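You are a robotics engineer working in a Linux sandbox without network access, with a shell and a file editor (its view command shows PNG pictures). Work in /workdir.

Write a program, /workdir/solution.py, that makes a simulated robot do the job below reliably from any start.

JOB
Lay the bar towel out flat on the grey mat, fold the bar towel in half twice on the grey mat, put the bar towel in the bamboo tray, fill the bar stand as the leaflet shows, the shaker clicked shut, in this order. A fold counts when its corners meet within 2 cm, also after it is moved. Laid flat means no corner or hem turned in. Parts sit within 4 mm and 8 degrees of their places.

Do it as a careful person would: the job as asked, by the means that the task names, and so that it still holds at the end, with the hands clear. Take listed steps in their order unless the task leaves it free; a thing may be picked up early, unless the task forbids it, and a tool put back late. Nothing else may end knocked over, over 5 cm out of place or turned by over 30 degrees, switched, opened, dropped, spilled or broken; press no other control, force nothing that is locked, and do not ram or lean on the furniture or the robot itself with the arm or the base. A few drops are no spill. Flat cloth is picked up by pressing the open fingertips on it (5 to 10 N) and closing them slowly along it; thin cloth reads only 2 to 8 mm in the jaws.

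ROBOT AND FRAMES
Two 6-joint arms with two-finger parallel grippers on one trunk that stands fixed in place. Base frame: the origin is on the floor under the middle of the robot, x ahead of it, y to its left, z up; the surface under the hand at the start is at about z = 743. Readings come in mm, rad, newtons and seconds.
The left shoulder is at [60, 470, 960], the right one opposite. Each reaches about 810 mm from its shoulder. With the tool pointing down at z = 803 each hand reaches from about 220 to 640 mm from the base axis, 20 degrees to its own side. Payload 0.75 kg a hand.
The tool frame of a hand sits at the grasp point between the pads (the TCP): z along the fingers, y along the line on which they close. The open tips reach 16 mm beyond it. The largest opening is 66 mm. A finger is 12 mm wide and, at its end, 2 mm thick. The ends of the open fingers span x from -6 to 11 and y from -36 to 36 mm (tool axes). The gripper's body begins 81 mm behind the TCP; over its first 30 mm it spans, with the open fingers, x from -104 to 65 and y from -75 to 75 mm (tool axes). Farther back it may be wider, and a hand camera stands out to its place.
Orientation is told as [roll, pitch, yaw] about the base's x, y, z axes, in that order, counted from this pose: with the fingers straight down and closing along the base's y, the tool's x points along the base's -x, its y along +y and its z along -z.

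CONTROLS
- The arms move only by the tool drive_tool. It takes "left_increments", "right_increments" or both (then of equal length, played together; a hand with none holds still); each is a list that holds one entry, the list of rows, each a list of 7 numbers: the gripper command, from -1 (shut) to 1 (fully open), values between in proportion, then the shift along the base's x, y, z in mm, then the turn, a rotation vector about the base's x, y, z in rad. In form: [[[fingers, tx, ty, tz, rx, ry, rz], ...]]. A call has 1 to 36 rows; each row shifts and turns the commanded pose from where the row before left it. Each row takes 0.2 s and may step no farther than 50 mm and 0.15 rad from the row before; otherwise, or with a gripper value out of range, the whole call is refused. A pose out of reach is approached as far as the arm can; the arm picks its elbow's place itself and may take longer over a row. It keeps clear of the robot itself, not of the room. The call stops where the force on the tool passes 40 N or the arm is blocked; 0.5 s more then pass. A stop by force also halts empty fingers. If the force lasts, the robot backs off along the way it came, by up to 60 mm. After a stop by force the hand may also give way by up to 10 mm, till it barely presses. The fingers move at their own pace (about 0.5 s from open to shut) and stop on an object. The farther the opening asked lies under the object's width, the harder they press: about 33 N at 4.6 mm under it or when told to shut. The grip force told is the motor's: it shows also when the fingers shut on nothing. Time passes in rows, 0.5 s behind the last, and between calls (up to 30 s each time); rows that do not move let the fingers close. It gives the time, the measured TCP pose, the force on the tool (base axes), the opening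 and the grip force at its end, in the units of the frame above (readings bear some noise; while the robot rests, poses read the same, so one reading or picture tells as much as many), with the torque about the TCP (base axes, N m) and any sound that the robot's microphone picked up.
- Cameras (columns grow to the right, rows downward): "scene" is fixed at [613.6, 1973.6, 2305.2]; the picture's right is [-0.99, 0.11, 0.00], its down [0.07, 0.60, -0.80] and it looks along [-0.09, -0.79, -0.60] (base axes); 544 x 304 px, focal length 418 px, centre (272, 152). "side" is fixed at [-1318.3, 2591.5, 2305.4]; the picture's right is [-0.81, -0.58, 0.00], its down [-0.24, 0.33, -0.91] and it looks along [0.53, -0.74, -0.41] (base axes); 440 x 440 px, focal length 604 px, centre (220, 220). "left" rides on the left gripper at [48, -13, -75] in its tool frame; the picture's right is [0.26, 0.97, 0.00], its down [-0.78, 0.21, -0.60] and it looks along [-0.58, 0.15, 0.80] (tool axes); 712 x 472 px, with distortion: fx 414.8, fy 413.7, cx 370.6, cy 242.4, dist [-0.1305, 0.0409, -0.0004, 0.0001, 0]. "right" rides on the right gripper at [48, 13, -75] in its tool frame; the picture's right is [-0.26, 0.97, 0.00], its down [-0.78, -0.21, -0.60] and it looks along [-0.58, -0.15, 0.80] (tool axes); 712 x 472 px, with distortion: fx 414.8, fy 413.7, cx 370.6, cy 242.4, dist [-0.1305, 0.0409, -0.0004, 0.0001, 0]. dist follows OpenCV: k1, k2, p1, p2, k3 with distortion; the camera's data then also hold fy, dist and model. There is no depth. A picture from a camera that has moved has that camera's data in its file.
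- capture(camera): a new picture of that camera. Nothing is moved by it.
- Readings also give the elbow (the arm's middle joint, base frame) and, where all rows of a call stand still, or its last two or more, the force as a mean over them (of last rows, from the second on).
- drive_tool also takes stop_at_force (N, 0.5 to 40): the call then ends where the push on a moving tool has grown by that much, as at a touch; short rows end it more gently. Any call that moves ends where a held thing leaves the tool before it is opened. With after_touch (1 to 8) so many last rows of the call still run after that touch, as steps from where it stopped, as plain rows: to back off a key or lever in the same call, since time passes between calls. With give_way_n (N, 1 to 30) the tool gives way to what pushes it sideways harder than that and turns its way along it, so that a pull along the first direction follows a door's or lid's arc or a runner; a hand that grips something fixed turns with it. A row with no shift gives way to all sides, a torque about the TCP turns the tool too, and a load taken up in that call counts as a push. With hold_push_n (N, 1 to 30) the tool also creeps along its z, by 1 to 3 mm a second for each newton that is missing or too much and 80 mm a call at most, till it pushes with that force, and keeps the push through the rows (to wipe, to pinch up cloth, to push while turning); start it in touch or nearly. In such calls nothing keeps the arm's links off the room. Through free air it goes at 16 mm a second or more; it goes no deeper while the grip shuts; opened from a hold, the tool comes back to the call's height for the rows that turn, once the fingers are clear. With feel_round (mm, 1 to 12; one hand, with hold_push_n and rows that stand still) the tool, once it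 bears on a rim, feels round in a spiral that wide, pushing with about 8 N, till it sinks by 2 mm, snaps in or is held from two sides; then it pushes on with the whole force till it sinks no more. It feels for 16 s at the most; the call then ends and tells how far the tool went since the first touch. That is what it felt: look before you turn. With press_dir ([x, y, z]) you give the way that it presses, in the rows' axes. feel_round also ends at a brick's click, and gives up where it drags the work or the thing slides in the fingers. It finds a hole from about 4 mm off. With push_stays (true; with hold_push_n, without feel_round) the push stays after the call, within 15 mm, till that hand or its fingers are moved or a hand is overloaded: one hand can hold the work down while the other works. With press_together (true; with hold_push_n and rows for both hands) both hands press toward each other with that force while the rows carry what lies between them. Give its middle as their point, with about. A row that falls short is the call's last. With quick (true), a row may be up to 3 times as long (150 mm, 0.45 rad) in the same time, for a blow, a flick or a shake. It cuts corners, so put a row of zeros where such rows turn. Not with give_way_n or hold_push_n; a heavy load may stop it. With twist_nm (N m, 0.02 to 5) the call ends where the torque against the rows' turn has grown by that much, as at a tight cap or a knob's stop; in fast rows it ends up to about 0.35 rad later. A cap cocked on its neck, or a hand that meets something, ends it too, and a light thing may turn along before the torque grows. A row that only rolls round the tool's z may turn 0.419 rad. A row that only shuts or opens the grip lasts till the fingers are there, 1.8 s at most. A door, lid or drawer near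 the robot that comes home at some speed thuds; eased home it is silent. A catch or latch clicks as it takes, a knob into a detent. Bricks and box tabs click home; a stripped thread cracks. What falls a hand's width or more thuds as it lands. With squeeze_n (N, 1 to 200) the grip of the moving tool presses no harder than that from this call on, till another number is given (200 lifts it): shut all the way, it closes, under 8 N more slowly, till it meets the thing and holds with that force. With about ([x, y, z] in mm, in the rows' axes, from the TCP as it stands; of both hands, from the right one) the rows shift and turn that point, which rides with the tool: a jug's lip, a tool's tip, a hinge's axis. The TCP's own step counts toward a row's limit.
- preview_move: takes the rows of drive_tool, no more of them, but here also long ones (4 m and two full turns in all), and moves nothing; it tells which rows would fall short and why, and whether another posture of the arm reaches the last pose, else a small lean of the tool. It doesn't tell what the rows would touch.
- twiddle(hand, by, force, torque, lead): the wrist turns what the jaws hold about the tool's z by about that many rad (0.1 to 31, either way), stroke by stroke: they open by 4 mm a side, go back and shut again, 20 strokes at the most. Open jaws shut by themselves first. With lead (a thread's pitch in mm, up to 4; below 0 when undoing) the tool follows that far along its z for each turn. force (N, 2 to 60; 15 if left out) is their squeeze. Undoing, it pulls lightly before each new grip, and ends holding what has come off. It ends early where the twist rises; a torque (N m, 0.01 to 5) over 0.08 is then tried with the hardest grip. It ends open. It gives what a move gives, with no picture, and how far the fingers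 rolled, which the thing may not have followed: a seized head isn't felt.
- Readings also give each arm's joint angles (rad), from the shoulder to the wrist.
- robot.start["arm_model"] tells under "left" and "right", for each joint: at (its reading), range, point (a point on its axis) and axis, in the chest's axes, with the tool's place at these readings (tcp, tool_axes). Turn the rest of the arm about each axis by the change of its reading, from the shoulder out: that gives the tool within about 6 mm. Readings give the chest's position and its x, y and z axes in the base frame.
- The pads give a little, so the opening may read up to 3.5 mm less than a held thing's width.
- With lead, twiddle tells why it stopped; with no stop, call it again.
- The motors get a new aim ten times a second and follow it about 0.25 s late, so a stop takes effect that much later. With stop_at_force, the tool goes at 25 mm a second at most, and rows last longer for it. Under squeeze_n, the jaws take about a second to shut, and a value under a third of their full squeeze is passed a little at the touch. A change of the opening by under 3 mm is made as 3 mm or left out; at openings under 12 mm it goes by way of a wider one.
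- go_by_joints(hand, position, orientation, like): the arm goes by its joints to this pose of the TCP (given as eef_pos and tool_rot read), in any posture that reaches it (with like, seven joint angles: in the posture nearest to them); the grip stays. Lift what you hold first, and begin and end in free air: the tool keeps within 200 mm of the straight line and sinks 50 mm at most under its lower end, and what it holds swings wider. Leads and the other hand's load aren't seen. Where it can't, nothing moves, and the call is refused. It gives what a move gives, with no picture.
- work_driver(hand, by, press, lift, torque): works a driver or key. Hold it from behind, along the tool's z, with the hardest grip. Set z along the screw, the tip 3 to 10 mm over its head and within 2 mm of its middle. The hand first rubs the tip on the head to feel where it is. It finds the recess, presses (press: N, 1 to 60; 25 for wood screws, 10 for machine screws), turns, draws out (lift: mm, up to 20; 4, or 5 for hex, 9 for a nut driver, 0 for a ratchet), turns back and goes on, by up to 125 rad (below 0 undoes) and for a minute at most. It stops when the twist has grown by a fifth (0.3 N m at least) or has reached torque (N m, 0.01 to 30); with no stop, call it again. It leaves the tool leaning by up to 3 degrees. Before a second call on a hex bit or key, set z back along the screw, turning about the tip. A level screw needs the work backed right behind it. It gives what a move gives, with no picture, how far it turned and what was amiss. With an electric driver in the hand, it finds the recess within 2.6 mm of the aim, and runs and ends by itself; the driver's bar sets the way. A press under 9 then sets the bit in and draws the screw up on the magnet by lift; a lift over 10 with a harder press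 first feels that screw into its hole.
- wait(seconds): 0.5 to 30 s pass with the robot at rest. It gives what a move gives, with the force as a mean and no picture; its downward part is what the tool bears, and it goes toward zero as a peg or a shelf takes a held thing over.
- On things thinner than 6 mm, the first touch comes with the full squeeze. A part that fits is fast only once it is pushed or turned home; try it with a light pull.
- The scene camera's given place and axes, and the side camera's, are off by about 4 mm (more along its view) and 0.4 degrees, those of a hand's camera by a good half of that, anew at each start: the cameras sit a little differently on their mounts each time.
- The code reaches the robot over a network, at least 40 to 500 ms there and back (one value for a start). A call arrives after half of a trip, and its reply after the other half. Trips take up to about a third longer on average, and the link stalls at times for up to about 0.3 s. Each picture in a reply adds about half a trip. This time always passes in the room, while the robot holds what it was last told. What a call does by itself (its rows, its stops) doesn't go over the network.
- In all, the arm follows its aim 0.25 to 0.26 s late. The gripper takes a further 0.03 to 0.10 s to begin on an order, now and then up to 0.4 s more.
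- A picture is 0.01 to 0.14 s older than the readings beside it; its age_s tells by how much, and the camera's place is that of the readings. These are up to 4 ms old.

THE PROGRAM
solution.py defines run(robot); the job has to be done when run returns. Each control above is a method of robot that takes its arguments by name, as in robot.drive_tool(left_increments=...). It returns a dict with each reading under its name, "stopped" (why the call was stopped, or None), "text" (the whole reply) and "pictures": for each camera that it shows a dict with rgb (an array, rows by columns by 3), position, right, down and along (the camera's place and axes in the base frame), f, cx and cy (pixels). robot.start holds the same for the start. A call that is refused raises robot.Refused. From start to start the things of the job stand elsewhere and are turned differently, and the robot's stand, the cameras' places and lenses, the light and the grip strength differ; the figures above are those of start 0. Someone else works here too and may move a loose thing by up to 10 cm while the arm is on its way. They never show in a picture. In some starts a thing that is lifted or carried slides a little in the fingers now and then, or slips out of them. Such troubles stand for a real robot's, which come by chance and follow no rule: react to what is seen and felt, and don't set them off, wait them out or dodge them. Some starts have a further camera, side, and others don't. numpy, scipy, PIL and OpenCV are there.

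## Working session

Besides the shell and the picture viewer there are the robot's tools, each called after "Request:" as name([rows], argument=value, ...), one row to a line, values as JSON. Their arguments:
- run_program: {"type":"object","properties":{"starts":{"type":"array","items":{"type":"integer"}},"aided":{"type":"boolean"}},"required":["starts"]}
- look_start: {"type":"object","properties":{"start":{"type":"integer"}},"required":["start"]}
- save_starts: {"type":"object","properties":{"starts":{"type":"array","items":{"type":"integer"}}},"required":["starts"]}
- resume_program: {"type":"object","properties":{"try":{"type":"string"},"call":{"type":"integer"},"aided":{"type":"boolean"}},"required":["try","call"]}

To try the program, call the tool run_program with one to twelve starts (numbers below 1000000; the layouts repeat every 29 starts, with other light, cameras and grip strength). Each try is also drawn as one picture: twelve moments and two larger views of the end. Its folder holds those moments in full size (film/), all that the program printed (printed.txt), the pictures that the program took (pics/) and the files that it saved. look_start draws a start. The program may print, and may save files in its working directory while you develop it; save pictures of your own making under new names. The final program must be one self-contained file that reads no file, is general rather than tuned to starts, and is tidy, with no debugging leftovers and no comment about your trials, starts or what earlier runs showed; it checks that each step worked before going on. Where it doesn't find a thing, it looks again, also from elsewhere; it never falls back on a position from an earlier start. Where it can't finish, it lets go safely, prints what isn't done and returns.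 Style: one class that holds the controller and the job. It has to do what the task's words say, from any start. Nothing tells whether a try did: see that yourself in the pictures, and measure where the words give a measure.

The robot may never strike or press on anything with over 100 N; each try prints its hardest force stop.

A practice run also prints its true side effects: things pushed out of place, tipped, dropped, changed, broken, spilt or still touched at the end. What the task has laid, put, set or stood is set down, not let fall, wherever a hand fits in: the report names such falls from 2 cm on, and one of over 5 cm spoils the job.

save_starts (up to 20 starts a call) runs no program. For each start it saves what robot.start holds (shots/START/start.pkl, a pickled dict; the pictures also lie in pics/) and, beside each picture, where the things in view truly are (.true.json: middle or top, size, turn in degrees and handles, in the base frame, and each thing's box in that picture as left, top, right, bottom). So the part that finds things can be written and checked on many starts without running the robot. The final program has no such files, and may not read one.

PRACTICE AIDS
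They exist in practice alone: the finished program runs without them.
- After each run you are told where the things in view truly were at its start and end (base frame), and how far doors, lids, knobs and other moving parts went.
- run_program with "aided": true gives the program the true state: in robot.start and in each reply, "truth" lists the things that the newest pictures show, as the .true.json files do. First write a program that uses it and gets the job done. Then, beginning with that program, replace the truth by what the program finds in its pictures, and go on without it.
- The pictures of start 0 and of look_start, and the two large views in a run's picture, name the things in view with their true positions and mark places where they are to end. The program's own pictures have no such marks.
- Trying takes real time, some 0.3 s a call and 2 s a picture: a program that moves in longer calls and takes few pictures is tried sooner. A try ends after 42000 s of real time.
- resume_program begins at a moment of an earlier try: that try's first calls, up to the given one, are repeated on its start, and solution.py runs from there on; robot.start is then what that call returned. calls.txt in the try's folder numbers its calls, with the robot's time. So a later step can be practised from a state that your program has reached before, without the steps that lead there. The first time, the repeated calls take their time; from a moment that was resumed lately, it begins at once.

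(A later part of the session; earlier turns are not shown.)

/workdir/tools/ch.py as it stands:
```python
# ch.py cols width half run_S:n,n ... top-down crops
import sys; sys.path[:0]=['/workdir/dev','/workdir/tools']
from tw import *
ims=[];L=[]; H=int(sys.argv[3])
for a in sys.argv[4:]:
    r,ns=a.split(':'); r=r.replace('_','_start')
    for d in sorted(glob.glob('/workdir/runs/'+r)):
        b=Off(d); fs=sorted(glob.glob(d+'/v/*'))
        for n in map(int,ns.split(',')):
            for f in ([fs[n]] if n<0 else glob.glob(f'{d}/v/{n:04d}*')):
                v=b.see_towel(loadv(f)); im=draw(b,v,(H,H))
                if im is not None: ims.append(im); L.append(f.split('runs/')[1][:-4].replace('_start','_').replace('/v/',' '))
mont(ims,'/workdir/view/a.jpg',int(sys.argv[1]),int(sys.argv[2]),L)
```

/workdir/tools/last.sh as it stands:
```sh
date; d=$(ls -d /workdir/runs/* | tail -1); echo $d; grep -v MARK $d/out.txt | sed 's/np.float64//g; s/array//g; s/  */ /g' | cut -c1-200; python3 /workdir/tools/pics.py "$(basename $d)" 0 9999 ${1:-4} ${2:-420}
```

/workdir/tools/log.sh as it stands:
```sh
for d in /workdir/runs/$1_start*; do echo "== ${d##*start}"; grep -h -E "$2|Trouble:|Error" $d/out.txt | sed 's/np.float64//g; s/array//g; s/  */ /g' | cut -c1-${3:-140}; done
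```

Request:
run_program(starts=[0,5,7,8,13,15], aided=true)

```text
start 0: the program ran to its end; ended at 688 s after 282 calls; force stops 0; side effects: none; picture: runs/046_start0/film.png
truly, at the start (base frame, mm): bar towel middle [674.0, -397.0, 763.0], its own corners [[721.0, -451.0, 752.0], [776.0, -385.0, 743.0], [745.0, -347.0, 758.0], [612.0, -490.0, 741.0]], 19% lying open; grey mat top [456.0, -30.0, 743.0], turned -90.0 degrees; towel tray top [392.0, -413.0, 746.0], turned -86.0 degrees; bamboo bar stand middle [597.0, 416.0, 755.0], turned 65.0 degrees; gold shaker tin middle [389.0, 514.0, 790.0], turned -4.0 degrees; gold jigger middle [357.0, 265.0, 777.0], turned -46.0 degrees; small bitters bottle middle [382.0, 429.0, 785.0], turned 95.0 degrees; wooden muddler middle [327.0, 443.0, 802.0], turned -121.0 degrees; gold strainer dome middle [447.0, 260.0, 764.0], turned -162.0 degrees; gold shaker cap middle [418.0, 361.0, 751.0], turned 12.0 degrees
truly, at the end (base frame, mm): bar towel middle [496.0, -77.0, 750.0], its own corners [[547.0, 117.0, 745.0], [378.0, 3.0, 744.0], [574.0, -292.0, 742.0], [344.0, -156.0, 750.0]], 54% lying open; grey mat top [456.0, -30.0, 743.0], turned -90.0 degrees; towel tray top [392.0, -413.0, 746.0], turned -86.0 degrees; bamboo bar stand middle [597.0, 416.0, 755.0], turned 65.0 degrees; gold shaker tin middle [389.0, 514.0, 790.0], turned -4.0 degrees; gold jigger middle [357.0, 265.0, 777.0], turned -46.0 degrees; small bitters bottle middle [382.0, 429.0, 785.0], turned 95.0 degrees; wooden muddler middle [327.0, 443.0, 802.0], turned -121.0 degrees; gold strainer dome middle [447.0, 260.0, 764.0], turned -162.0 degrees; gold shaker cap middle [418.0, 361.0, 751.0], turned 12.0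 degrees; bamboo tray middle [392.0, -413.0, 751.0], turned -86.0 degrees

start 5: the program ran to its end; ended at 794 s after 382 calls; force stops 1, the hardest at 44 N; side effects: none; picture: runs/046_start5/film.png
truly, at the start (base frame, mm): bar towel middle [648.0, -414.0, 763.0], its own corners [[668.0, -487.0, 741.0], [753.0, -436.0, 752.0], [682.0, -336.0, 747.0], [584.0, -461.0, 741.0]], 17% lying open; grey mat top [456.0, -30.0, 743.0], turned -90.0 degrees; towel tray top [393.0, -449.0, 746.0], turned -91.0 degrees; bamboo bar stand middle [605.0, 335.0, 755.0], turned 99.0 degrees; gold shaker tin middle [467.0, 451.0, 790.0], turned -12.0 degrees; gold jigger middle [337.0, 256.0, 777.0], turned -60.0 degrees; small bitters bottle middle [395.0, 447.0, 785.0], turned 121.0 degrees; wooden muddler middle [410.0, 381.0, 802.0], turned -84.0 degrees; gold strainer dome middle [499.0, 337.0, 764.0], turned -81.0 degrees; gold shaker cap middle [308.0, 390.0, 751.0], turned 180.0 degrees; bamboo tray middle [393.0, -449.0, 751.0], turned -91.0 degrees
truly, at the end (base frame, mm): bar towel middle [419.0, 78.0, 760.0], its own corners [[348.0, 217.0, 741.0], [456.0, 157.0, 747.0], [437.0, -137.0, 762.0], [424.0, 89.0, 744.0]], 29% lying open; grey mat top [456.0, -30.0, 743.0], turned -90.0 degrees; towel tray top [393.0, -449.0, 746.0], turned -91.0 degrees; bamboo bar stand middle [605.0, 335.0, 755.0], turned 99.0 degrees; gold shaker tin middle [467.0, 451.0, 790.0], turned -12.0 degrees; gold jigger middle [337.0, 256.0, 777.0], turned -60.0 degrees; small bitters bottle middle [395.0, 447.0, 785.0], turned 121.0 degrees; wooden muddler middle [410.0, 381.0, 802.0], turned -84.0 degrees; gold strainer dome middle [499.0, 337.0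, 764.0], turned -81.0 degrees; gold shaker cap middle [308.0, 390.0, 751.0], turned 180.0 degrees; bamboo tray middle [393.0, -449.0, 751.0], turned -91.0 degrees

start 7: the program ran to its end; ended at 580 s after 306 calls; force stops 0; side effects: none; picture: runs/046_start7/film.png
truly, at the start (base frame, mm): bar towel middle [628.0, -363.0, 759.0], its own corners [[649.0, -423.0, 741.0], [735.0, -376.0, 762.0], [731.0, -336.0, 753.0], [536.0, -448.0, 741.0]], 22% lying open; grey mat top [406.0, -30.0, 743.0], turned -90.0 degrees; towel tray top [331.0, -431.0, 746.0], turned -87.0 degrees; bamboo bar stand middle [560.0, 375.0, 755.0], turned -62.0 degrees; gold shaker tin middle [309.0, 459.0, 790.0], turned 8.0 degrees; gold jigger middle [305.0, 235.0, 777.0], turned 109.0 degrees; small bitters bottle middle [520.0, 221.0, 785.0], turned 57.0 degrees; wooden muddler middle [285.0, 357.0, 802.0], turned -82.0 degrees; gold strainer dome middle [362.0, 344.0, 764.0], turned -34.0 degrees; gold shaker cap middle [275.0, 307.0, 751.0], turned -90.0 degrees; bamboo tray middle [331.0, -431.0, 751.0], turned -87.0 degrees
truly, at the end (base frame, mm): bar towel middle [386.0, -60.0, 748.0], its own corners [[311.0, 132.0, 756.0], [478.0, 118.0, 759.0], [477.0, -246.0, 744.0], [324.0, -233.0, 753.0]], 72% lying open; grey mat top [406.0, -30.0, 743.0], turned -90.0 degrees; towel tray top [331.0, -431.0, 746.0], turned -87.0 degrees; bamboo bar stand middle [560.0, 375.0, 755.0], turned -62.0 degrees; gold shaker tin middle [309.0, 459.0, 790.0], turned 8.0 degrees; gold jigger middle [305.0, 235.0, 777.0], turned 109.0 degrees; small bitters bottle middle [520.0, 221.0, 785.0], turned 57.0 degrees; wooden muddler middle [285.0, 357.0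, 802.0], turned -82.0 degrees; gold strainer dome middle [362.0, 344.0, 764.0], turned -34.0 degrees; gold shaker cap middle [275.0, 307.0, 751.0], turned -90.0 degrees; bamboo tray middle [331.0, -431.0, 751.0], turned -87.0 degrees

start 8: the program ran to its end; ended at 669 s after 315 calls; force stops 0; side effects: none; picture: runs/046_start8/film.png
truly, at the start (base frame, mm): bar towel middle [627.0, -422.0, 761.0], its own corners [[629.0, -484.0, 741.0], [732.0, -465.0, 750.0], [615.0, -340.0, 744.0], [592.0, -467.0, 741.0]], 18% lying open; grey mat top [456.0, -30.0, 743.0], turned -90.0 degrees; towel tray top [404.0, -452.0, 746.0], turned -91.0 degrees; bamboo bar stand middle [592.0, 238.0, 755.0], turned -8.0 degrees; gold shaker tin middle [385.0, 305.0, 790.0], turned -3.0 degrees; gold jigger middle [288.0, 280.0, 777.0], turned 5.0 degrees; small bitters bottle middle [445.0, 404.0, 785.0], turned -172.0 degrees; wooden muddler middle [355.0, 376.0, 802.0], turned -86.0 degrees; gold strainer dome middle [325.0, 478.0, 764.0], turned 13.0 degrees; gold shaker cap middle [478.0, 338.0, 751.0], turned 125.0 degrees; bamboo tray middle [404.0, -452.0, 751.0], turned -91.0 degrees
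truly, at the end (base frame, mm): bar towel middle [470.0, -119.0, 760.0], its own corners [[494.0, -86.0, 744.0], [499.0, -224.0, 744.0], [438.0, -181.0, 755.0], [420.0, -143.0, 757.0]], 22% lying open; grey mat top [456.0, -30.0, 743.0], turned -90.0 degrees; towel tray top [404.0, -452.0, 746.0], turned -91.0 degrees; bamboo bar stand middle [592.0, 238.0, 755.0], turned -8.0 degrees; gold shaker tin middle [385.0, 305.0, 790.0], turned -3.0 degrees; gold jigger middle [288.0, 280.0, 777.0], turned 5.0 degrees; small bitters bottle middle [445.0, 404.0, 785.0], turned -172.0 degrees; wooden muddler middle [355.0, 376.0, 802.0], turned -86.0 degrees; gold strainer dome middle [325.0, 478.0, 764.0], turned 13.0 degrees; gold shaker cap middle [478.0, 338.0, 751.0], turned 125.0 degrees; bamboo tray middle [404.0, -452.0, 751.0], turned -91.0 degrees

start 13: the program ran to its end; ended at 403 s after 172 calls; force stops 0; side effects: none; picture: runs/046_start13/film.png
truly, at the start (base frame, mm): bar towel middle [665.0, -334.0, 757.0], its own corners [[665.0, -408.0, 741.0], [767.0, -387.0, 762.0], [779.0, -312.0, 741.0], [558.0, -383.0, 741.0]], 22% lying open; grey mat top [456.0, 20.0, 743.0], turned -90.0 degrees; towel tray top [392.0, -389.0, 746.0], turned -89.0 degrees; bamboo bar stand middle [582.0, 377.0, 755.0], turned 119.0 degrees; gold shaker tin middle [398.0, 517.0, 790.0], turned -94.0 degrees; gold jigger middle [259.0, 232.0, 777.0], turned 132.0 degrees; small bitters bottle middle [332.0, 388.0, 785.0], turned -63.0 degrees; wooden muddler middle [344.0, 451.0, 802.0], turned -79.0 degrees; gold strainer dome middle [404.0, 315.0, 764.0], turned 91.0 degrees; gold shaker cap middle [319.0, 321.0, 751.0], turned 10.0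 degrees; bamboo tray middle [392.0, -389.0, 751.0], turned -89.0 degrees
truly, at the end (base frame, mm): bar towel middle [384.0, -380.0, 750.0], its own corners [[438.0, -276.0, 747.0], [439.0, -278.0, 749.0], [427.0, -276.0, 757.0], [439.0, -308.0, 753.0]], 26% lying open; grey mat top [456.0, 20.0, 743.0], turned -90.0 degrees; towel tray top [392.0, -389.0, 746.0], turned -89.0 degrees; bamboo bar stand middle [582.0, 377.0, 755.0], turned 119.0 degrees; gold shaker tin middle [398.0, 517.0, 790.0], turned -94.0 degrees; gold jigger middle [259.0, 232.0, 777.0], turned 132.0 degrees; small bitters bottle middle [332.0, 388.0, 785.0], turned -63.0 degrees; wooden muddler middle [344.0, 451.0, 802.0], turned -79.0 degrees; gold strainer dome middle [404.0, 315.0, 764.0], turned 91.0 degrees; gold shaker cap middle [319.0, 321.0, 751.0], turned 10.0 degrees; bamboo tray middle [392.0, -389.0, 751.0], turned -89.0 degrees

start 15: the program ran to its end; ended at 312 s after 163 calls; force stops 0; side effects: none; picture: runs/046_start15/film.png
truly, at the start (base frame, mm): bar towel middle [577.0, -488.0, 761.0], its own corners [[611.0, -560.0, 741.0], [681.0, -503.0, 741.0], [658.0, -450.0, 742.0], [511.0, -578.0, 741.0]], 20% lying open; grey mat top [406.0, -80.0, 743.0], turned -90.0 degrees; towel tray top [356.0, -472.0, 746.0], turned -91.0 degrees; bamboo bar stand middle [551.0, 321.0, 755.0], turned -87.0 degrees; gold shaker tin middle [409.0, 382.0, 790.0], turned -158.0 degrees; gold jigger middle [336.0, 318.0, 777.0], turned 172.0 degrees; small bitters bottle middle [276.0, 428.0, 785.0], turned -103.0 degrees; wooden muddler middle [407.0, 236.0, 802.0], turned -87.0 degrees; gold strainer dome middle [340.0, 218.0, 764.0],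 turned 91.0 degrees; bamboo tray middle [356.0, -472.0, 751.0], turned -91.0 degrees
truly, at the end (base frame, mm): bar towel middle [363.0, -477.0, 750.0], its own corners [[426.0, -385.0, 747.0], [430.0, -388.0, 750.0], [428.0, -384.0, 751.0], [428.0, -401.0, 759.0]], 25% lying open; grey mat top [406.0, -80.0, 743.0], turned -90.0 degrees; towel tray top [356.0, -473.0, 746.0], turned -91.0 degrees; bamboo bar stand middle [551.0, 321.0, 755.0], turned -87.0 degrees; gold shaker tin middle [409.0, 382.0, 790.0], turned -158.0 degrees; gold jigger middle [336.0, 318.0, 777.0], turned 172.0 degrees; small bitters bottle middle [276.0, 428.0, 785.0], turned -103.0 degrees; wooden muddler middle [407.0, 236.0, 802.0], turned -87.0 degrees; gold strainer dome middle [340.0, 218.0, 764.0], turned 91.0 degrees; gold shaker cap middle [236.0, 205.0, 751.0], turned -177.0 degrees; bamboo tray middle [356.0, -473.0, 751.0], turned -91.0 degrees
```

```bash
cd /workdir; bash tools/log.sh 046 'hem|RECT|flap|MARK (f|e)' 150
```

```text
== 0
[96] flap left 1 [-1.7 1.6 -0.9]
[109] RECT [-36.6 -19.3 1. ] 0.0 [239.6 370.5] 88820 [ 7.1 -0.1 3.7 11.4]
[113] hem 1 {'left': (([ 82.2, 162.9, 1. ]), (0.46)), 'right': (([ 82.9, -206.7, 1. ]), (0.5))}
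[124] hem -1 {'left': (([-151. , 167.2, 1. ]), (0.42)), 'right': (([-149.4, -203.8, 1. ]), (-0.2))}
[130] Trouble: the towel is not in the right hand
[218] Trouble: no two opposite corners of the towel were found
[271] flap left -1 [ 1.3 -1. -1.2 -3.3 -0.8]
[276] Trouble: the towel is not in the right hand
[282] MARK flat t 687.8
UnboundLocalError: cannot access local variable 't' where it is not associated with a value
[282] MARK end t 687.8
== 13
[98] flap left 1 [ 1.6 -0.9]
[111] RECT [-36.3 -20. 1. ] -0.01 [241.6 372.9] 90083 [4.6 2.1 1.2 0. ]
[115] hem 1 {'left': (([ 83.1, 164.9, 1. ]), (0.48)), 'right': (([ 81.1, -208.7, 1. ]), (0.47))}
[128] RECT [ -2.6 -20. 1. ] 0.0 [275.2 372.5] 102510 [6.1 1.2 2.8 4.3]
[128] MARK flat t 289.9
[141] RECT [-51.5 -21.7 1. ] 0.0 [132.8 369.7] 49049 [5.7 3.6 0.6 4.2]
[141] MARK f1 t 317.4
[156] RECT [-55.8 -96.3 1. ] 0.01 [137.7 185.7] 25591 [5.5 1.1 7.6 4.6]
[156] MARK f2 t 355.0
[172] RECT [ -72.4 -396.3 1. ] 0.12 [137.5 186.6] 25672 [2.9 5.6 3.8 5.7]
[172] MARK end t 402.2
== 15
[90] flap left 1 [ 1.6 -1. -4. ]
[104] RECT [-22.7 -11.1 1. ] 0.09 [232.2 370. ] 84578 [ 5.5 1.5 30. -6.8]
[108] hem 1 {'left': (([ 73.1, 187.4, 1. ]), (0.54)), 'right': (([ 110.3, -185.7, 1. ]), (0.59))}
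[121] RECT [ 22.7 -20.7 1. ] 0.01 [274.4 371.3] 101832 [ 4.5 1.1 -0.3 2.2]
[121] MARK flat t 215.0
[132] RECT [-28.6 -19.4 1. ] -0.01 [132.9 369.1] 48930 [6.8 4.3 4.2 2.5]
[132] MARK f1 t 240.7
[147] RECT [-27.7 -96.4 1. ] 0.0 [136.5 184.4] 25083 [ 7.4 3.4 10.4 1.4]
[147] MARK f2 t 270.1
[163] RECT [ -41.2 -396.4 1. ] -0.01 [137.6 180.9] 24926 [ 4.2 -0.7 2.5 3.9]
[163] MARK end t 312.1
== 5
[143] Trouble: no two opposite corners of the towel were found
[236] flap left -1 [ 0.8 -3.4 -2.6]
[249] RECT [-113. -75.7 1. ] 0.54 [148.3 354.4] 30194 [-29. -16.9 122.3 79.1]
[253] hem 1 {'left': (([-139.2, 141.2, 1. ]), (-0.79)), 'right': (([ 55.6, -205.4, 1. ]), (-0.67))}
[257] hem -1 {'left': (([-141.4, 141.8, 1. ]), (-0.74)), 'right': (([-150.7, -192.1, 1. ]), (-0.32))}
[270] RECT [-101.3 -56.1 1. ] 0.18 [113.3 321.1] 24778 [ 30.1 -12.7 28.9 50. ]
[274] hem 1 {'left': (([-122.5, 131. , 1. ]), (-0.83)), 'right': (([ 1.8, -198.2, 1. ]), (-0.79))}
[278] hem -1 {'left': (([-124.5, 130.1, 1. ]), (-0.8)), 'right': (([-16.7, -58.8, 1. ]), (0.33))}
[286] Trouble: the towel is not in the right hand
[374] Trouble: no two opposite corners of the towel were found
[382] MARK flat t 793.7
UnboundLocalError: cannot access local variable 't' where it is not associated with a value
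[382] MARK end t 793.7
== 7
[90] flap left 1 [ 1.6 -1.1]
[103] RECT [ 23.8 -166.2 1. ] -0.35 [215.6 139.9] 22542 [16.4 4.4 96.8 -6.5]
[103] Trouble: the towel does not lie flat
[149] flap left 1 [ 1.5 -1.1]
[162] RECT [-81.8 -60.8 1. ] 0.51 [178. 391.7] 46762 [-11.5 -23.5 129. 74.6]
[166] hem 1 {'left': (([-96.5, 162.1, 1. ]), (0.04)), 'right': (([ 102.9, -203.7, 1. ]), (-1.19))}
[170] hem -1 {'left': (([-129.2, 158.8, 1. ]), (-0.91)), 'right': (([-124.1, -204.4, 1. ]), (-0.08))}
[183] RECT [-28.9 -39.3 1. ] 0.08 [197.5 331.2] 45910 [144.3 7.4 -20.5 36.1]
[187] hem 1 {'left': (([-76.7, 112.5, 1. ]), (-1.22)), 'right': (([ 61.2, -216.1, 1. ]), (0.78))}
[191] hem -1 {'left': (([-153.2, 134.7, 1. ]), (-0.08)), 'right': (([-115.8, -180.9, 1. ]), (-0.77))}
[196] Trouble: the towel is not in the left hand
[230] flap left -1 [ 1.4 -0.4 -3.3 -1.2]
[243] RECT [-18.2 -21.8 1. ] 0.03 [235.2 358.8] 82697 [29.7 -2.7 -1.5 14.1]
[247] hem 1 {'left': (([ 67.6, 163.2, 1. ]), (0.34)), 'right': (([ 107.8, -200. , 1. ]), (0.71))}
[251] hem -1 {'left': (([-129.6, 168.8, 1. ]), (-0.87)), 'right': (([-136.1, -186.6, 1. ]), (-0.77))}
[264] RECT [-14.2 -25.6 1. ] 0.0 [232.3 360.4] 80607 [13.9 10.9 38.9 -2.1]
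[268] hem 1 {'left': (([ 75.6, 168. , 1. ]), (0.33)), 'right': (([ 103.3, -197.5, 1. ]), (0.47))}
[272] hem -1 {'left': (([-108.3, 143.7, 1. ]), (-0.22)), 'right': (([-136.3, -205.9, 1. ]), (0.31))}
[285] RECT [ -4.8 -38.5 1. ] -0.04 [238.4 346.4] 80432 [ 35.2 2. -14.4 7. ]
[289] hem 1 {'left': (([ 85.4, 135.8, 1. ]), (0.18)), 'right': (([ 107.8, -216.3, 1. ]), (0.75))}
[293] hem -1 {'left': (([-111.3, 156.6, 1. ]), (-1.56)), 'right': (([-128.8, -202.6, 1. ]), (0.14))}
[300] Trouble: the towel is not in the left hand
[306] MARK flat t 580.0
UnboundLocalError: cannot access local variable 't' where it is not associated with a value
[306] MARK end t 580.0
== 8
[124] flap left -1 [-0.6 -0.9 -3.5 -0.8]
[124] Trouble: the corner of the towel's upper flap is hidden
[202] Trouble: no two opposite corners of the towel were found
[258] flap left 1 [ 0.3 -1.2]
[271] RECT [-54.7 -26.2 1. ] 0.0 [205.2 324. ] 63806 [ 1.6 -4.4 47.6 22.6]
[275] hem 1 {'left': (([ 37.4, 147.8, 1. ]), (0.75)), 'right': (([ 41.7, -222.2, 1. ]), (0.25))}
[279] hem -1 {'left': (([-103.8, 136.1, 1. ]), (-1.13)), 'right': (([-135.6, -187.1, 1. ]), (-0.67))}
[292] RECT [-32.7 20.3 1. ] 0.0 [236.5 312.5] 70102 [ 3. 62. 1. -36.]
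[296] hem 1 {'left': (([ 80.1, 181.8, 1. ]), (0.52)), 'right': (([ 27.7, -131.4, 1. ]), (-0.25))}
[300] hem -1 {'left': (([-156.7, 170.3, 1. ]), (0.13)), 'right': (([-139.9, -183.6, 1. ]), (-0.41))}
[307] Trouble: the towel is not in the left hand
[315] MARK flat t 668.8
UnboundLocalError: cannot access local variable 't' where it is not associated with a value
[315] MARK end t 668.8
```

```bash
cd /workdir; for s in 0 7; do echo == $s; grep -v MARK runs/046_start$s/out.txt | sed 's/np.float64//g; s/array//g; s/  */ /g' | cut -c1-130 | awk -F'[][]' '$2<=165' ; done
```

```text
== 0
[62] bar {'stand': 88, 'tin': 71, 'dome': 91, 'cap': 78, 'jigger': 77, 'bottle': 82, 'muddler': 75}
[62] []
[67] corners {'right': (([ 154.3, -460.7, 1. ]), (0.45))}
[72] pinch {'right': 2.8}
[78] end len 391.78 score -0.88 stripes [-0.5 0.9 0. ]
[78] TRUE [[-55, 20, 2], [21, 116, 1], [-7, -142, 1], [-48, -284, 104]] 0.37 847.0 
[84] end len 408.61 score 0.58 stripes [-0.5 0.9 0. ]
[84] TRUE [[-45, 23, 1], [14, 134, 1], [-71, -87, 1], [-36, -279, 106]] 0.43 849.0 
[84] corners {'left': (([ 14.7, 135.8, 1. ]), (0.58))}
[89] pinch {'left': 2.8}
[91] taut 370.95 372 False [-3. 3.1 -1.9] [6.1 3.4 3.2]
[96] flap left 1 [-1.7 1.6 -0.9]
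[96] TRUE [[58, 37, 1], [-118, 155, 5], [73, -131, 1], [-155, -253, 1]] 0.55 779.0 
[96] corners {'right': (([ 73.2, -128.1, 1. ]), (0.8))}
[101] pinch {'right': 2.4}
[103] taut 348.52 350.0 False [-7.5 4.5 -3.9] [6.1 5.6 3.6]
[104] down 350.87 [-127.9 175. 4. ] [-126.2 -175.9 4.1] [ 2.7 -1.5 3.2] [1.8 2. 2.8]
[109] RECT [-36.6 -19.3 1. ] 0.0 [239.6 370.5] 88820 [ 7.1 -0.1 3.7 11.4]
[109] TRUE [[83, 163, 1], [-122, 166, 11], [-127, -203, 11], [84, -209, 1]] 0.89 761.0 
[113] hem 1 {'left': (([ 82.2, 162.9, 1. ]), (0.46)), 'right': (([ 82.9, -206.7, 1. ]), (0.5))}
[118] pinch {'left': 0.0, 'right': 1.6}
[124] hem -1 {'left': (([-151. , 167.2, 1. ]), (0.42)), 'right': (([-149.4, -203.8, 1. ]), (-0.2))}
[124] corners {'left': (([ 82.2, 162.9, 1. ]), (0.46)), 'right': (([ 82.9, -206.7, 1. ]), (0.5))}
[130] pinch {'left': 2.4, 'right': 0.0}
[130] Trouble: the towel is not in the right hand
[141] corners {'left': (([-98.1, 168.2, 1. ]), (-0.58))}
[148] pinch {'left': 2.4}
[154] end len 319.76 score 0.3 stripes [0.6 0.8 0. ]
[154] TRUE [[-63, 218, 34], [-111, 196, 127], [-18, -28, 1], [-83, -87, 5]] 0.26 929.0 
[154] corners {'right': (([-81.9, -87.2, 1. ]), (0.3))}
[159] pinch {'right': 10.4}
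 File "/workdir/dev/ex.py", line 5, in run
 try: main(b)
 ~~~~^^^
 File "solution.py", line 9, in main
 b.fold_lengthwise(t); t=b.survey_mat(); b.mark('f1')
 ^
UnboundLocalError: cannot access local variable 't' where it is not associated with a value

== 7
[62] bar {'stand': 100, 'tin': 87, 'dome': 99, 'cap': 83, 'jigger': 95, 'bottle': 78, 'muddler': 89}
[62] []
[67] corners {'right': (([ 131.9, -417. , 1. ]), (0.45))}
[72] pinch {'right': 2.6}
[78] end len 388.75 score 0.74 stripes [-0.8 0.6 0. ]
[78] TRUE [[-21, 6, 1], [-53, 119, 1], [-39, -98, 9], [-20, -272, 105]] 0.44 848.0 
[78] corners {'left': (([-53.1, 120.1, 1. ]), (0.74))}
[83] pinch {'left': 2.6}
[85] taut 369.13 372 False [ 7.1 -7.5 2.6] [5.3 4. 1.4]
[90] flap left 1 [ 1.6 -1.1]
[90] TRUE [[65, 53, 1], [-77, 155, 12], [99, -122, 1], [-144, -239, 4]] 0.55 775.0 
[90] corners {'right': (([ 99.4, -120.4, 1. ]), (0.75))}
[95] pinch {'right': 2.6}
[97] taut 350.19 350.0 True [ 4.6 -3.7 3.7] [-2.9 -0.8 -2.5]
[98] down 349.37 [-131.3 175.1 11.5] [-116.9 -173.8 0.6] [ 0.6 -1.8 2.1] [ 6.8 -8.4 25.9]
[103] RECT [ 23.8 -166.2 1. ] -0.35 [215.6 139.9] 22542 [16.4 4.4 96.8 -6.5]
[103] TRUE [[60, -119, 4], [111, -192, 3], [-76, -206, 3], [116, -182, 33]] 0.26 785.0 
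[103] Trouble: the towel does not lie flat
[114] corners {'right': (([-107.6, -205.3, 1. ]), (0.02))}
[119] pinch {'right': 9.6}
[125] end len 390.84 score -0.01 stripes [-0. 1. 0.]
[125] TRUE [[-23, 123, 1], [22, 19, 1], [-9, -287, 70], [44, -103, 1]] 0.32 837.0 
[131] end len 406.69 score 0.1 stripes [0.2 1. 0. ]
[131] TRUE [[-61, 134, 1], [-25, -3, 1], [1, -282, 66], [-65, -76, 1]] 0.27 835.0 
[137] end len 405.02 score 0.43 stripes [-0.1 1. 0. ]
[137] TRUE [[-53, 134, 1], [9, -24, 10], [-15, -293, 69], [-55, -66, 1]] 0.29 839.0 
[137] corners {'left': (([-51.2, 134.1, 1. ]), (0.43))}
[142] pinch {'left': 2.6}
[144] taut 371.68 372 False [ 6.5 -6.9 3.2] [4.7 2.8 2. ]
[149] flap left 1 [ 1.5 -1.1]
[149] TRUE [[-107, 156, 12], [60, 37, 12], [-84, -251, 11], [101, -144, 3]] 0.5 785.0 
[149] corners {'right': (([ 101.4, -141.5, 1. ]), (0.55))}
[154] pinch {'right': 2.9}
[156] taut 348.12 350.0 False [-7.9 4.8 -4.2] [7. 4.5 2.4]
[157] down 350.16 [-127. 174.6 4.2] [-128.5 -175.5 4.4] [ 1.5 -1.5 4.1] [-0.2 1.8 4. ]
[162] RECT [-81.8 -60.8 1. ] 0.51 [178. 391.7] 46762 [-11.5 -23.5 129. 74.6]
[162] TRUE [[-100, 167, 5], [-74, -42, 14], [100, -211, 4], [-96, -200, 7]] 0.49 770.0 
 File "/workdir/dev/ex.py", line 5, in run
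 try: main(b)
 ~~~~^^^
 File "solution.py", line 9, in main
 b.fold_lengthwise(t); t=b.survey_mat(); b.mark('f1')
 ^
UnboundLocalError: cannot access local variable 't' where it is not associated with a value
```

```bash
cd /workdir && awk '($1>=95 && $1<=99) || ($1>=155 && $1<=157)' runs/046_start7/moves.txt | cut -c1-420; awk '($1>=114 && $1<=118)' runs/046_start0/moves.txt | cut -c1-250; python3 tools/ch.py 4 420 280 046_7:103,125,137,149,162,183,243,264
```

```text
95 drive_tool {} t 166.9 real 5 ('r', 2, [461.3, -166.3, 762.8], [1.4, 1.2, -2.4], 2.6)  
96 drive_tool {} t 170.0 real 13 ('l', 12, [451.7, 101.1, 1086.5], [-6.7, 4.8, -4.7], 2.2) ('r', 12, [458.8, -195.7, 1105.0], [-6.8, -3.7, -4.5], 2.6)  
97 drive_tool {'stop_at_force': 18} t 172.7 real 10 ('l', 2, [455.7, 118.4, 1080.5], [4.6, -3.7, 3.7], 0.6) ('r', 2, [455.2, -225.7, 1079.6], [-2.9, -0.8, -2.5], 2.6) stopped in row 2 (left hand): the held thing left the tool; the commanded pose is now the measured one 
98 drive_tool {} t 179.0 real 25 ('l', 27, [282.0, 118.2, 774.8], [0.6, -1.8, 2.1], 0.6) ('r', 27, [298.4, -223.9, 760.8], [6.8, -8.4, 25.9], 2.6)  
99 drive_tool {} t 180.8 real 6 ('l', 3, [280.6, 119.0, 772.7], [0.0, -1.6, 1.7], 65.9) ('r', 3, [303.2, -222.2, 763.2], [12.5, -3.9, 17.3], 63.7)  
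155 drive_tool {} t 296.4 real 9 ('l', 12, [450.6, 106.0, 1086.2], [-5.5, 5.8, -5.1], 2.6) ('r', 12, [454.6, -204.6, 1083.7], [-5.6, -3.1, -4.3], 2.9)  
156 drive_tool {'stop_at_force': 18} t 298.1 real 5 ('l', 1, [455.4, 117.8, 1082.7], [-7.9, 4.8, -4.2], 2.6) ('r', 1, [454.9, -224.4, 1079.8], [7.0, 4.5, 2.4], 2.9)  
157 drive_tool {} t 304.2 real 17 ('l', 27, [286.7, 117.8, 767.4], [1.5, -1.5, 4.1], 2.6) ('r', 27, [286.9, -225.6, 764.6], [-0.2, 1.8, 4.0], 2.9)  
114 drive_tool {} t 272.0 real 1 ('l', 4, [533.7, 118.0, 836.2], [-6.1, 3.7, 0.9], 30.8) ('r', 4, [536.9, -219.6, 829.5], [-6.2, -2.7, 1.3], 31.2)  
115 drive_tool {} t 273.4 real 1 ('l', 2, [537.3, 119.2, 775.8], [0.9, -1.5, 0.6], 30.8) ('r', 2, [537.3, -218.3, 773.4], [1.3, 1.3, 1.4], 31.2)  
116 drive_tool {} t 274.6 real 1 ('l', 1, [535.5, 120.2, 764.0], [3.2, -1.6, 5.7], 30.4) ('r', 1, [536.6, -219.4, 763.3], [0.5, 0.7, 1.9], 31.2)  
117 drive_tool {'hold_push_n': 6.5, 'press_dir': [0, 0, -1]} t 282.4 real 20 ('l', 10, [529.0, 121.3, 763.5], [-7.7, 6.3, 8.5], 3.2) ('r', 10, [531.5, -221.0, 760.8], [-4.2, -2.8, 8.4], 2.8)  
118 drive_tool {} t 283.9 real 4 ('l', 2, [521.8, 123.6, 764.8], [6.1, -3.4, -2.0], 0.0) ('r', 2, [521.3, -223.4, 764.3], [-0.5, 0.9, -2.6], 1.6)  
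```

View /workdir/view/a.jpg

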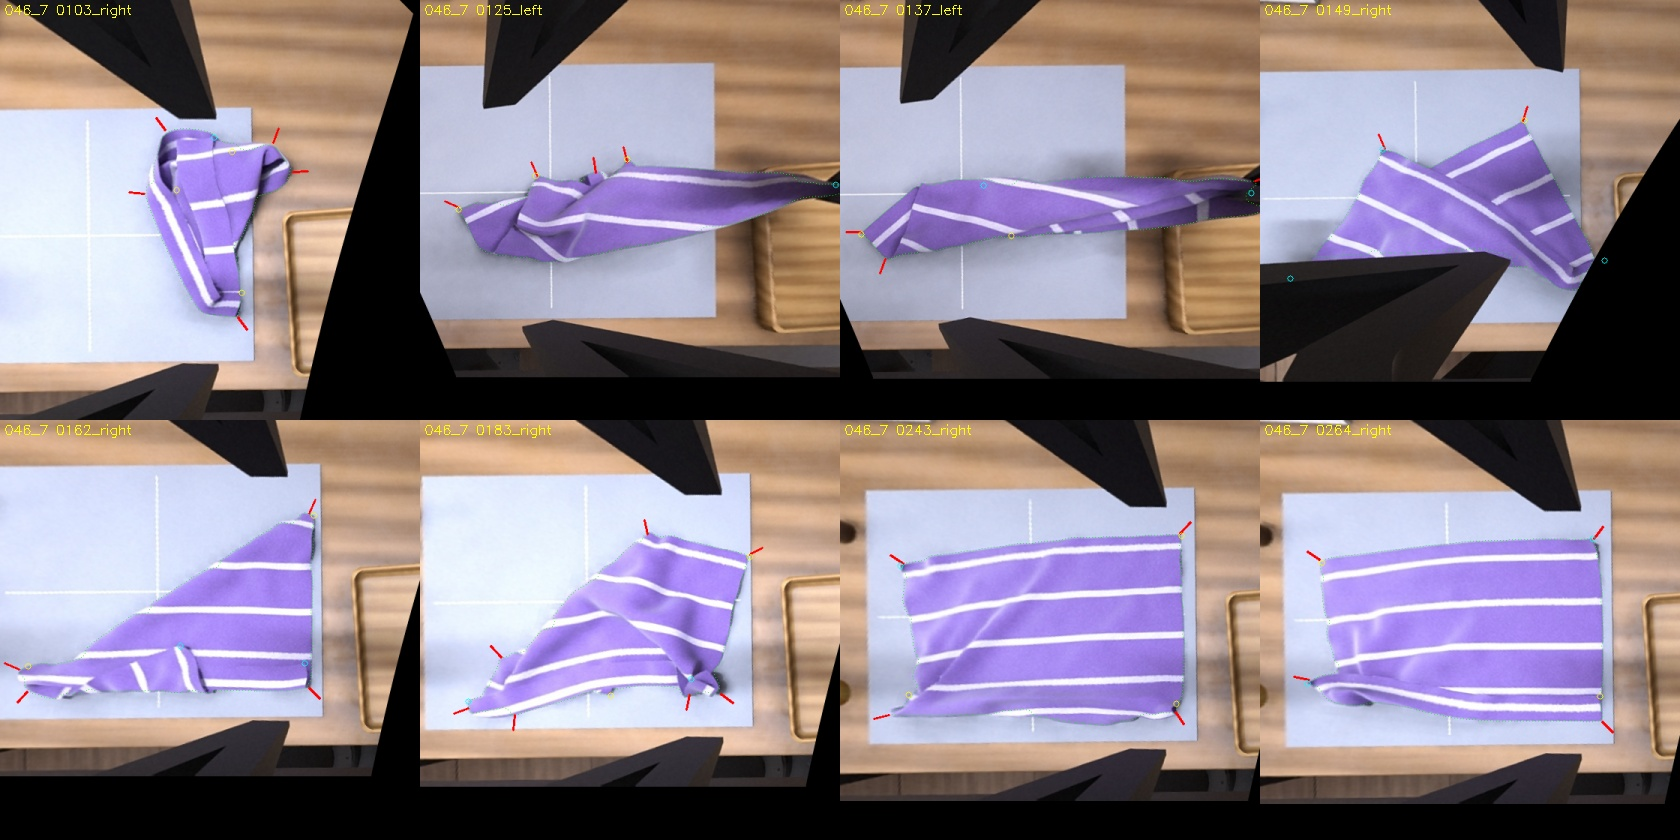

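```bash
cd /workdir && wc -l src/*.py dev/*.py
```

```text
    73 src/00_head.py
   245 src/05_funcs.py
   243 src/10_arm.py
   179 src/20_calib.py
   141 src/30_cloth_vision.py
   313 src/40_towel.py
   213 src/50_bar_vision.py
   262 src/60_bar.py
     4 src/90_main.py
    47 dev/b0.py
    24 dev/bar1.py
     6 dev/bar2.py
    23 dev/dry.py
   132 dev/ex.py
  1672 dev/job.py
    61 dev/rig.py
    48 dev/v0.py
  3686 total
```

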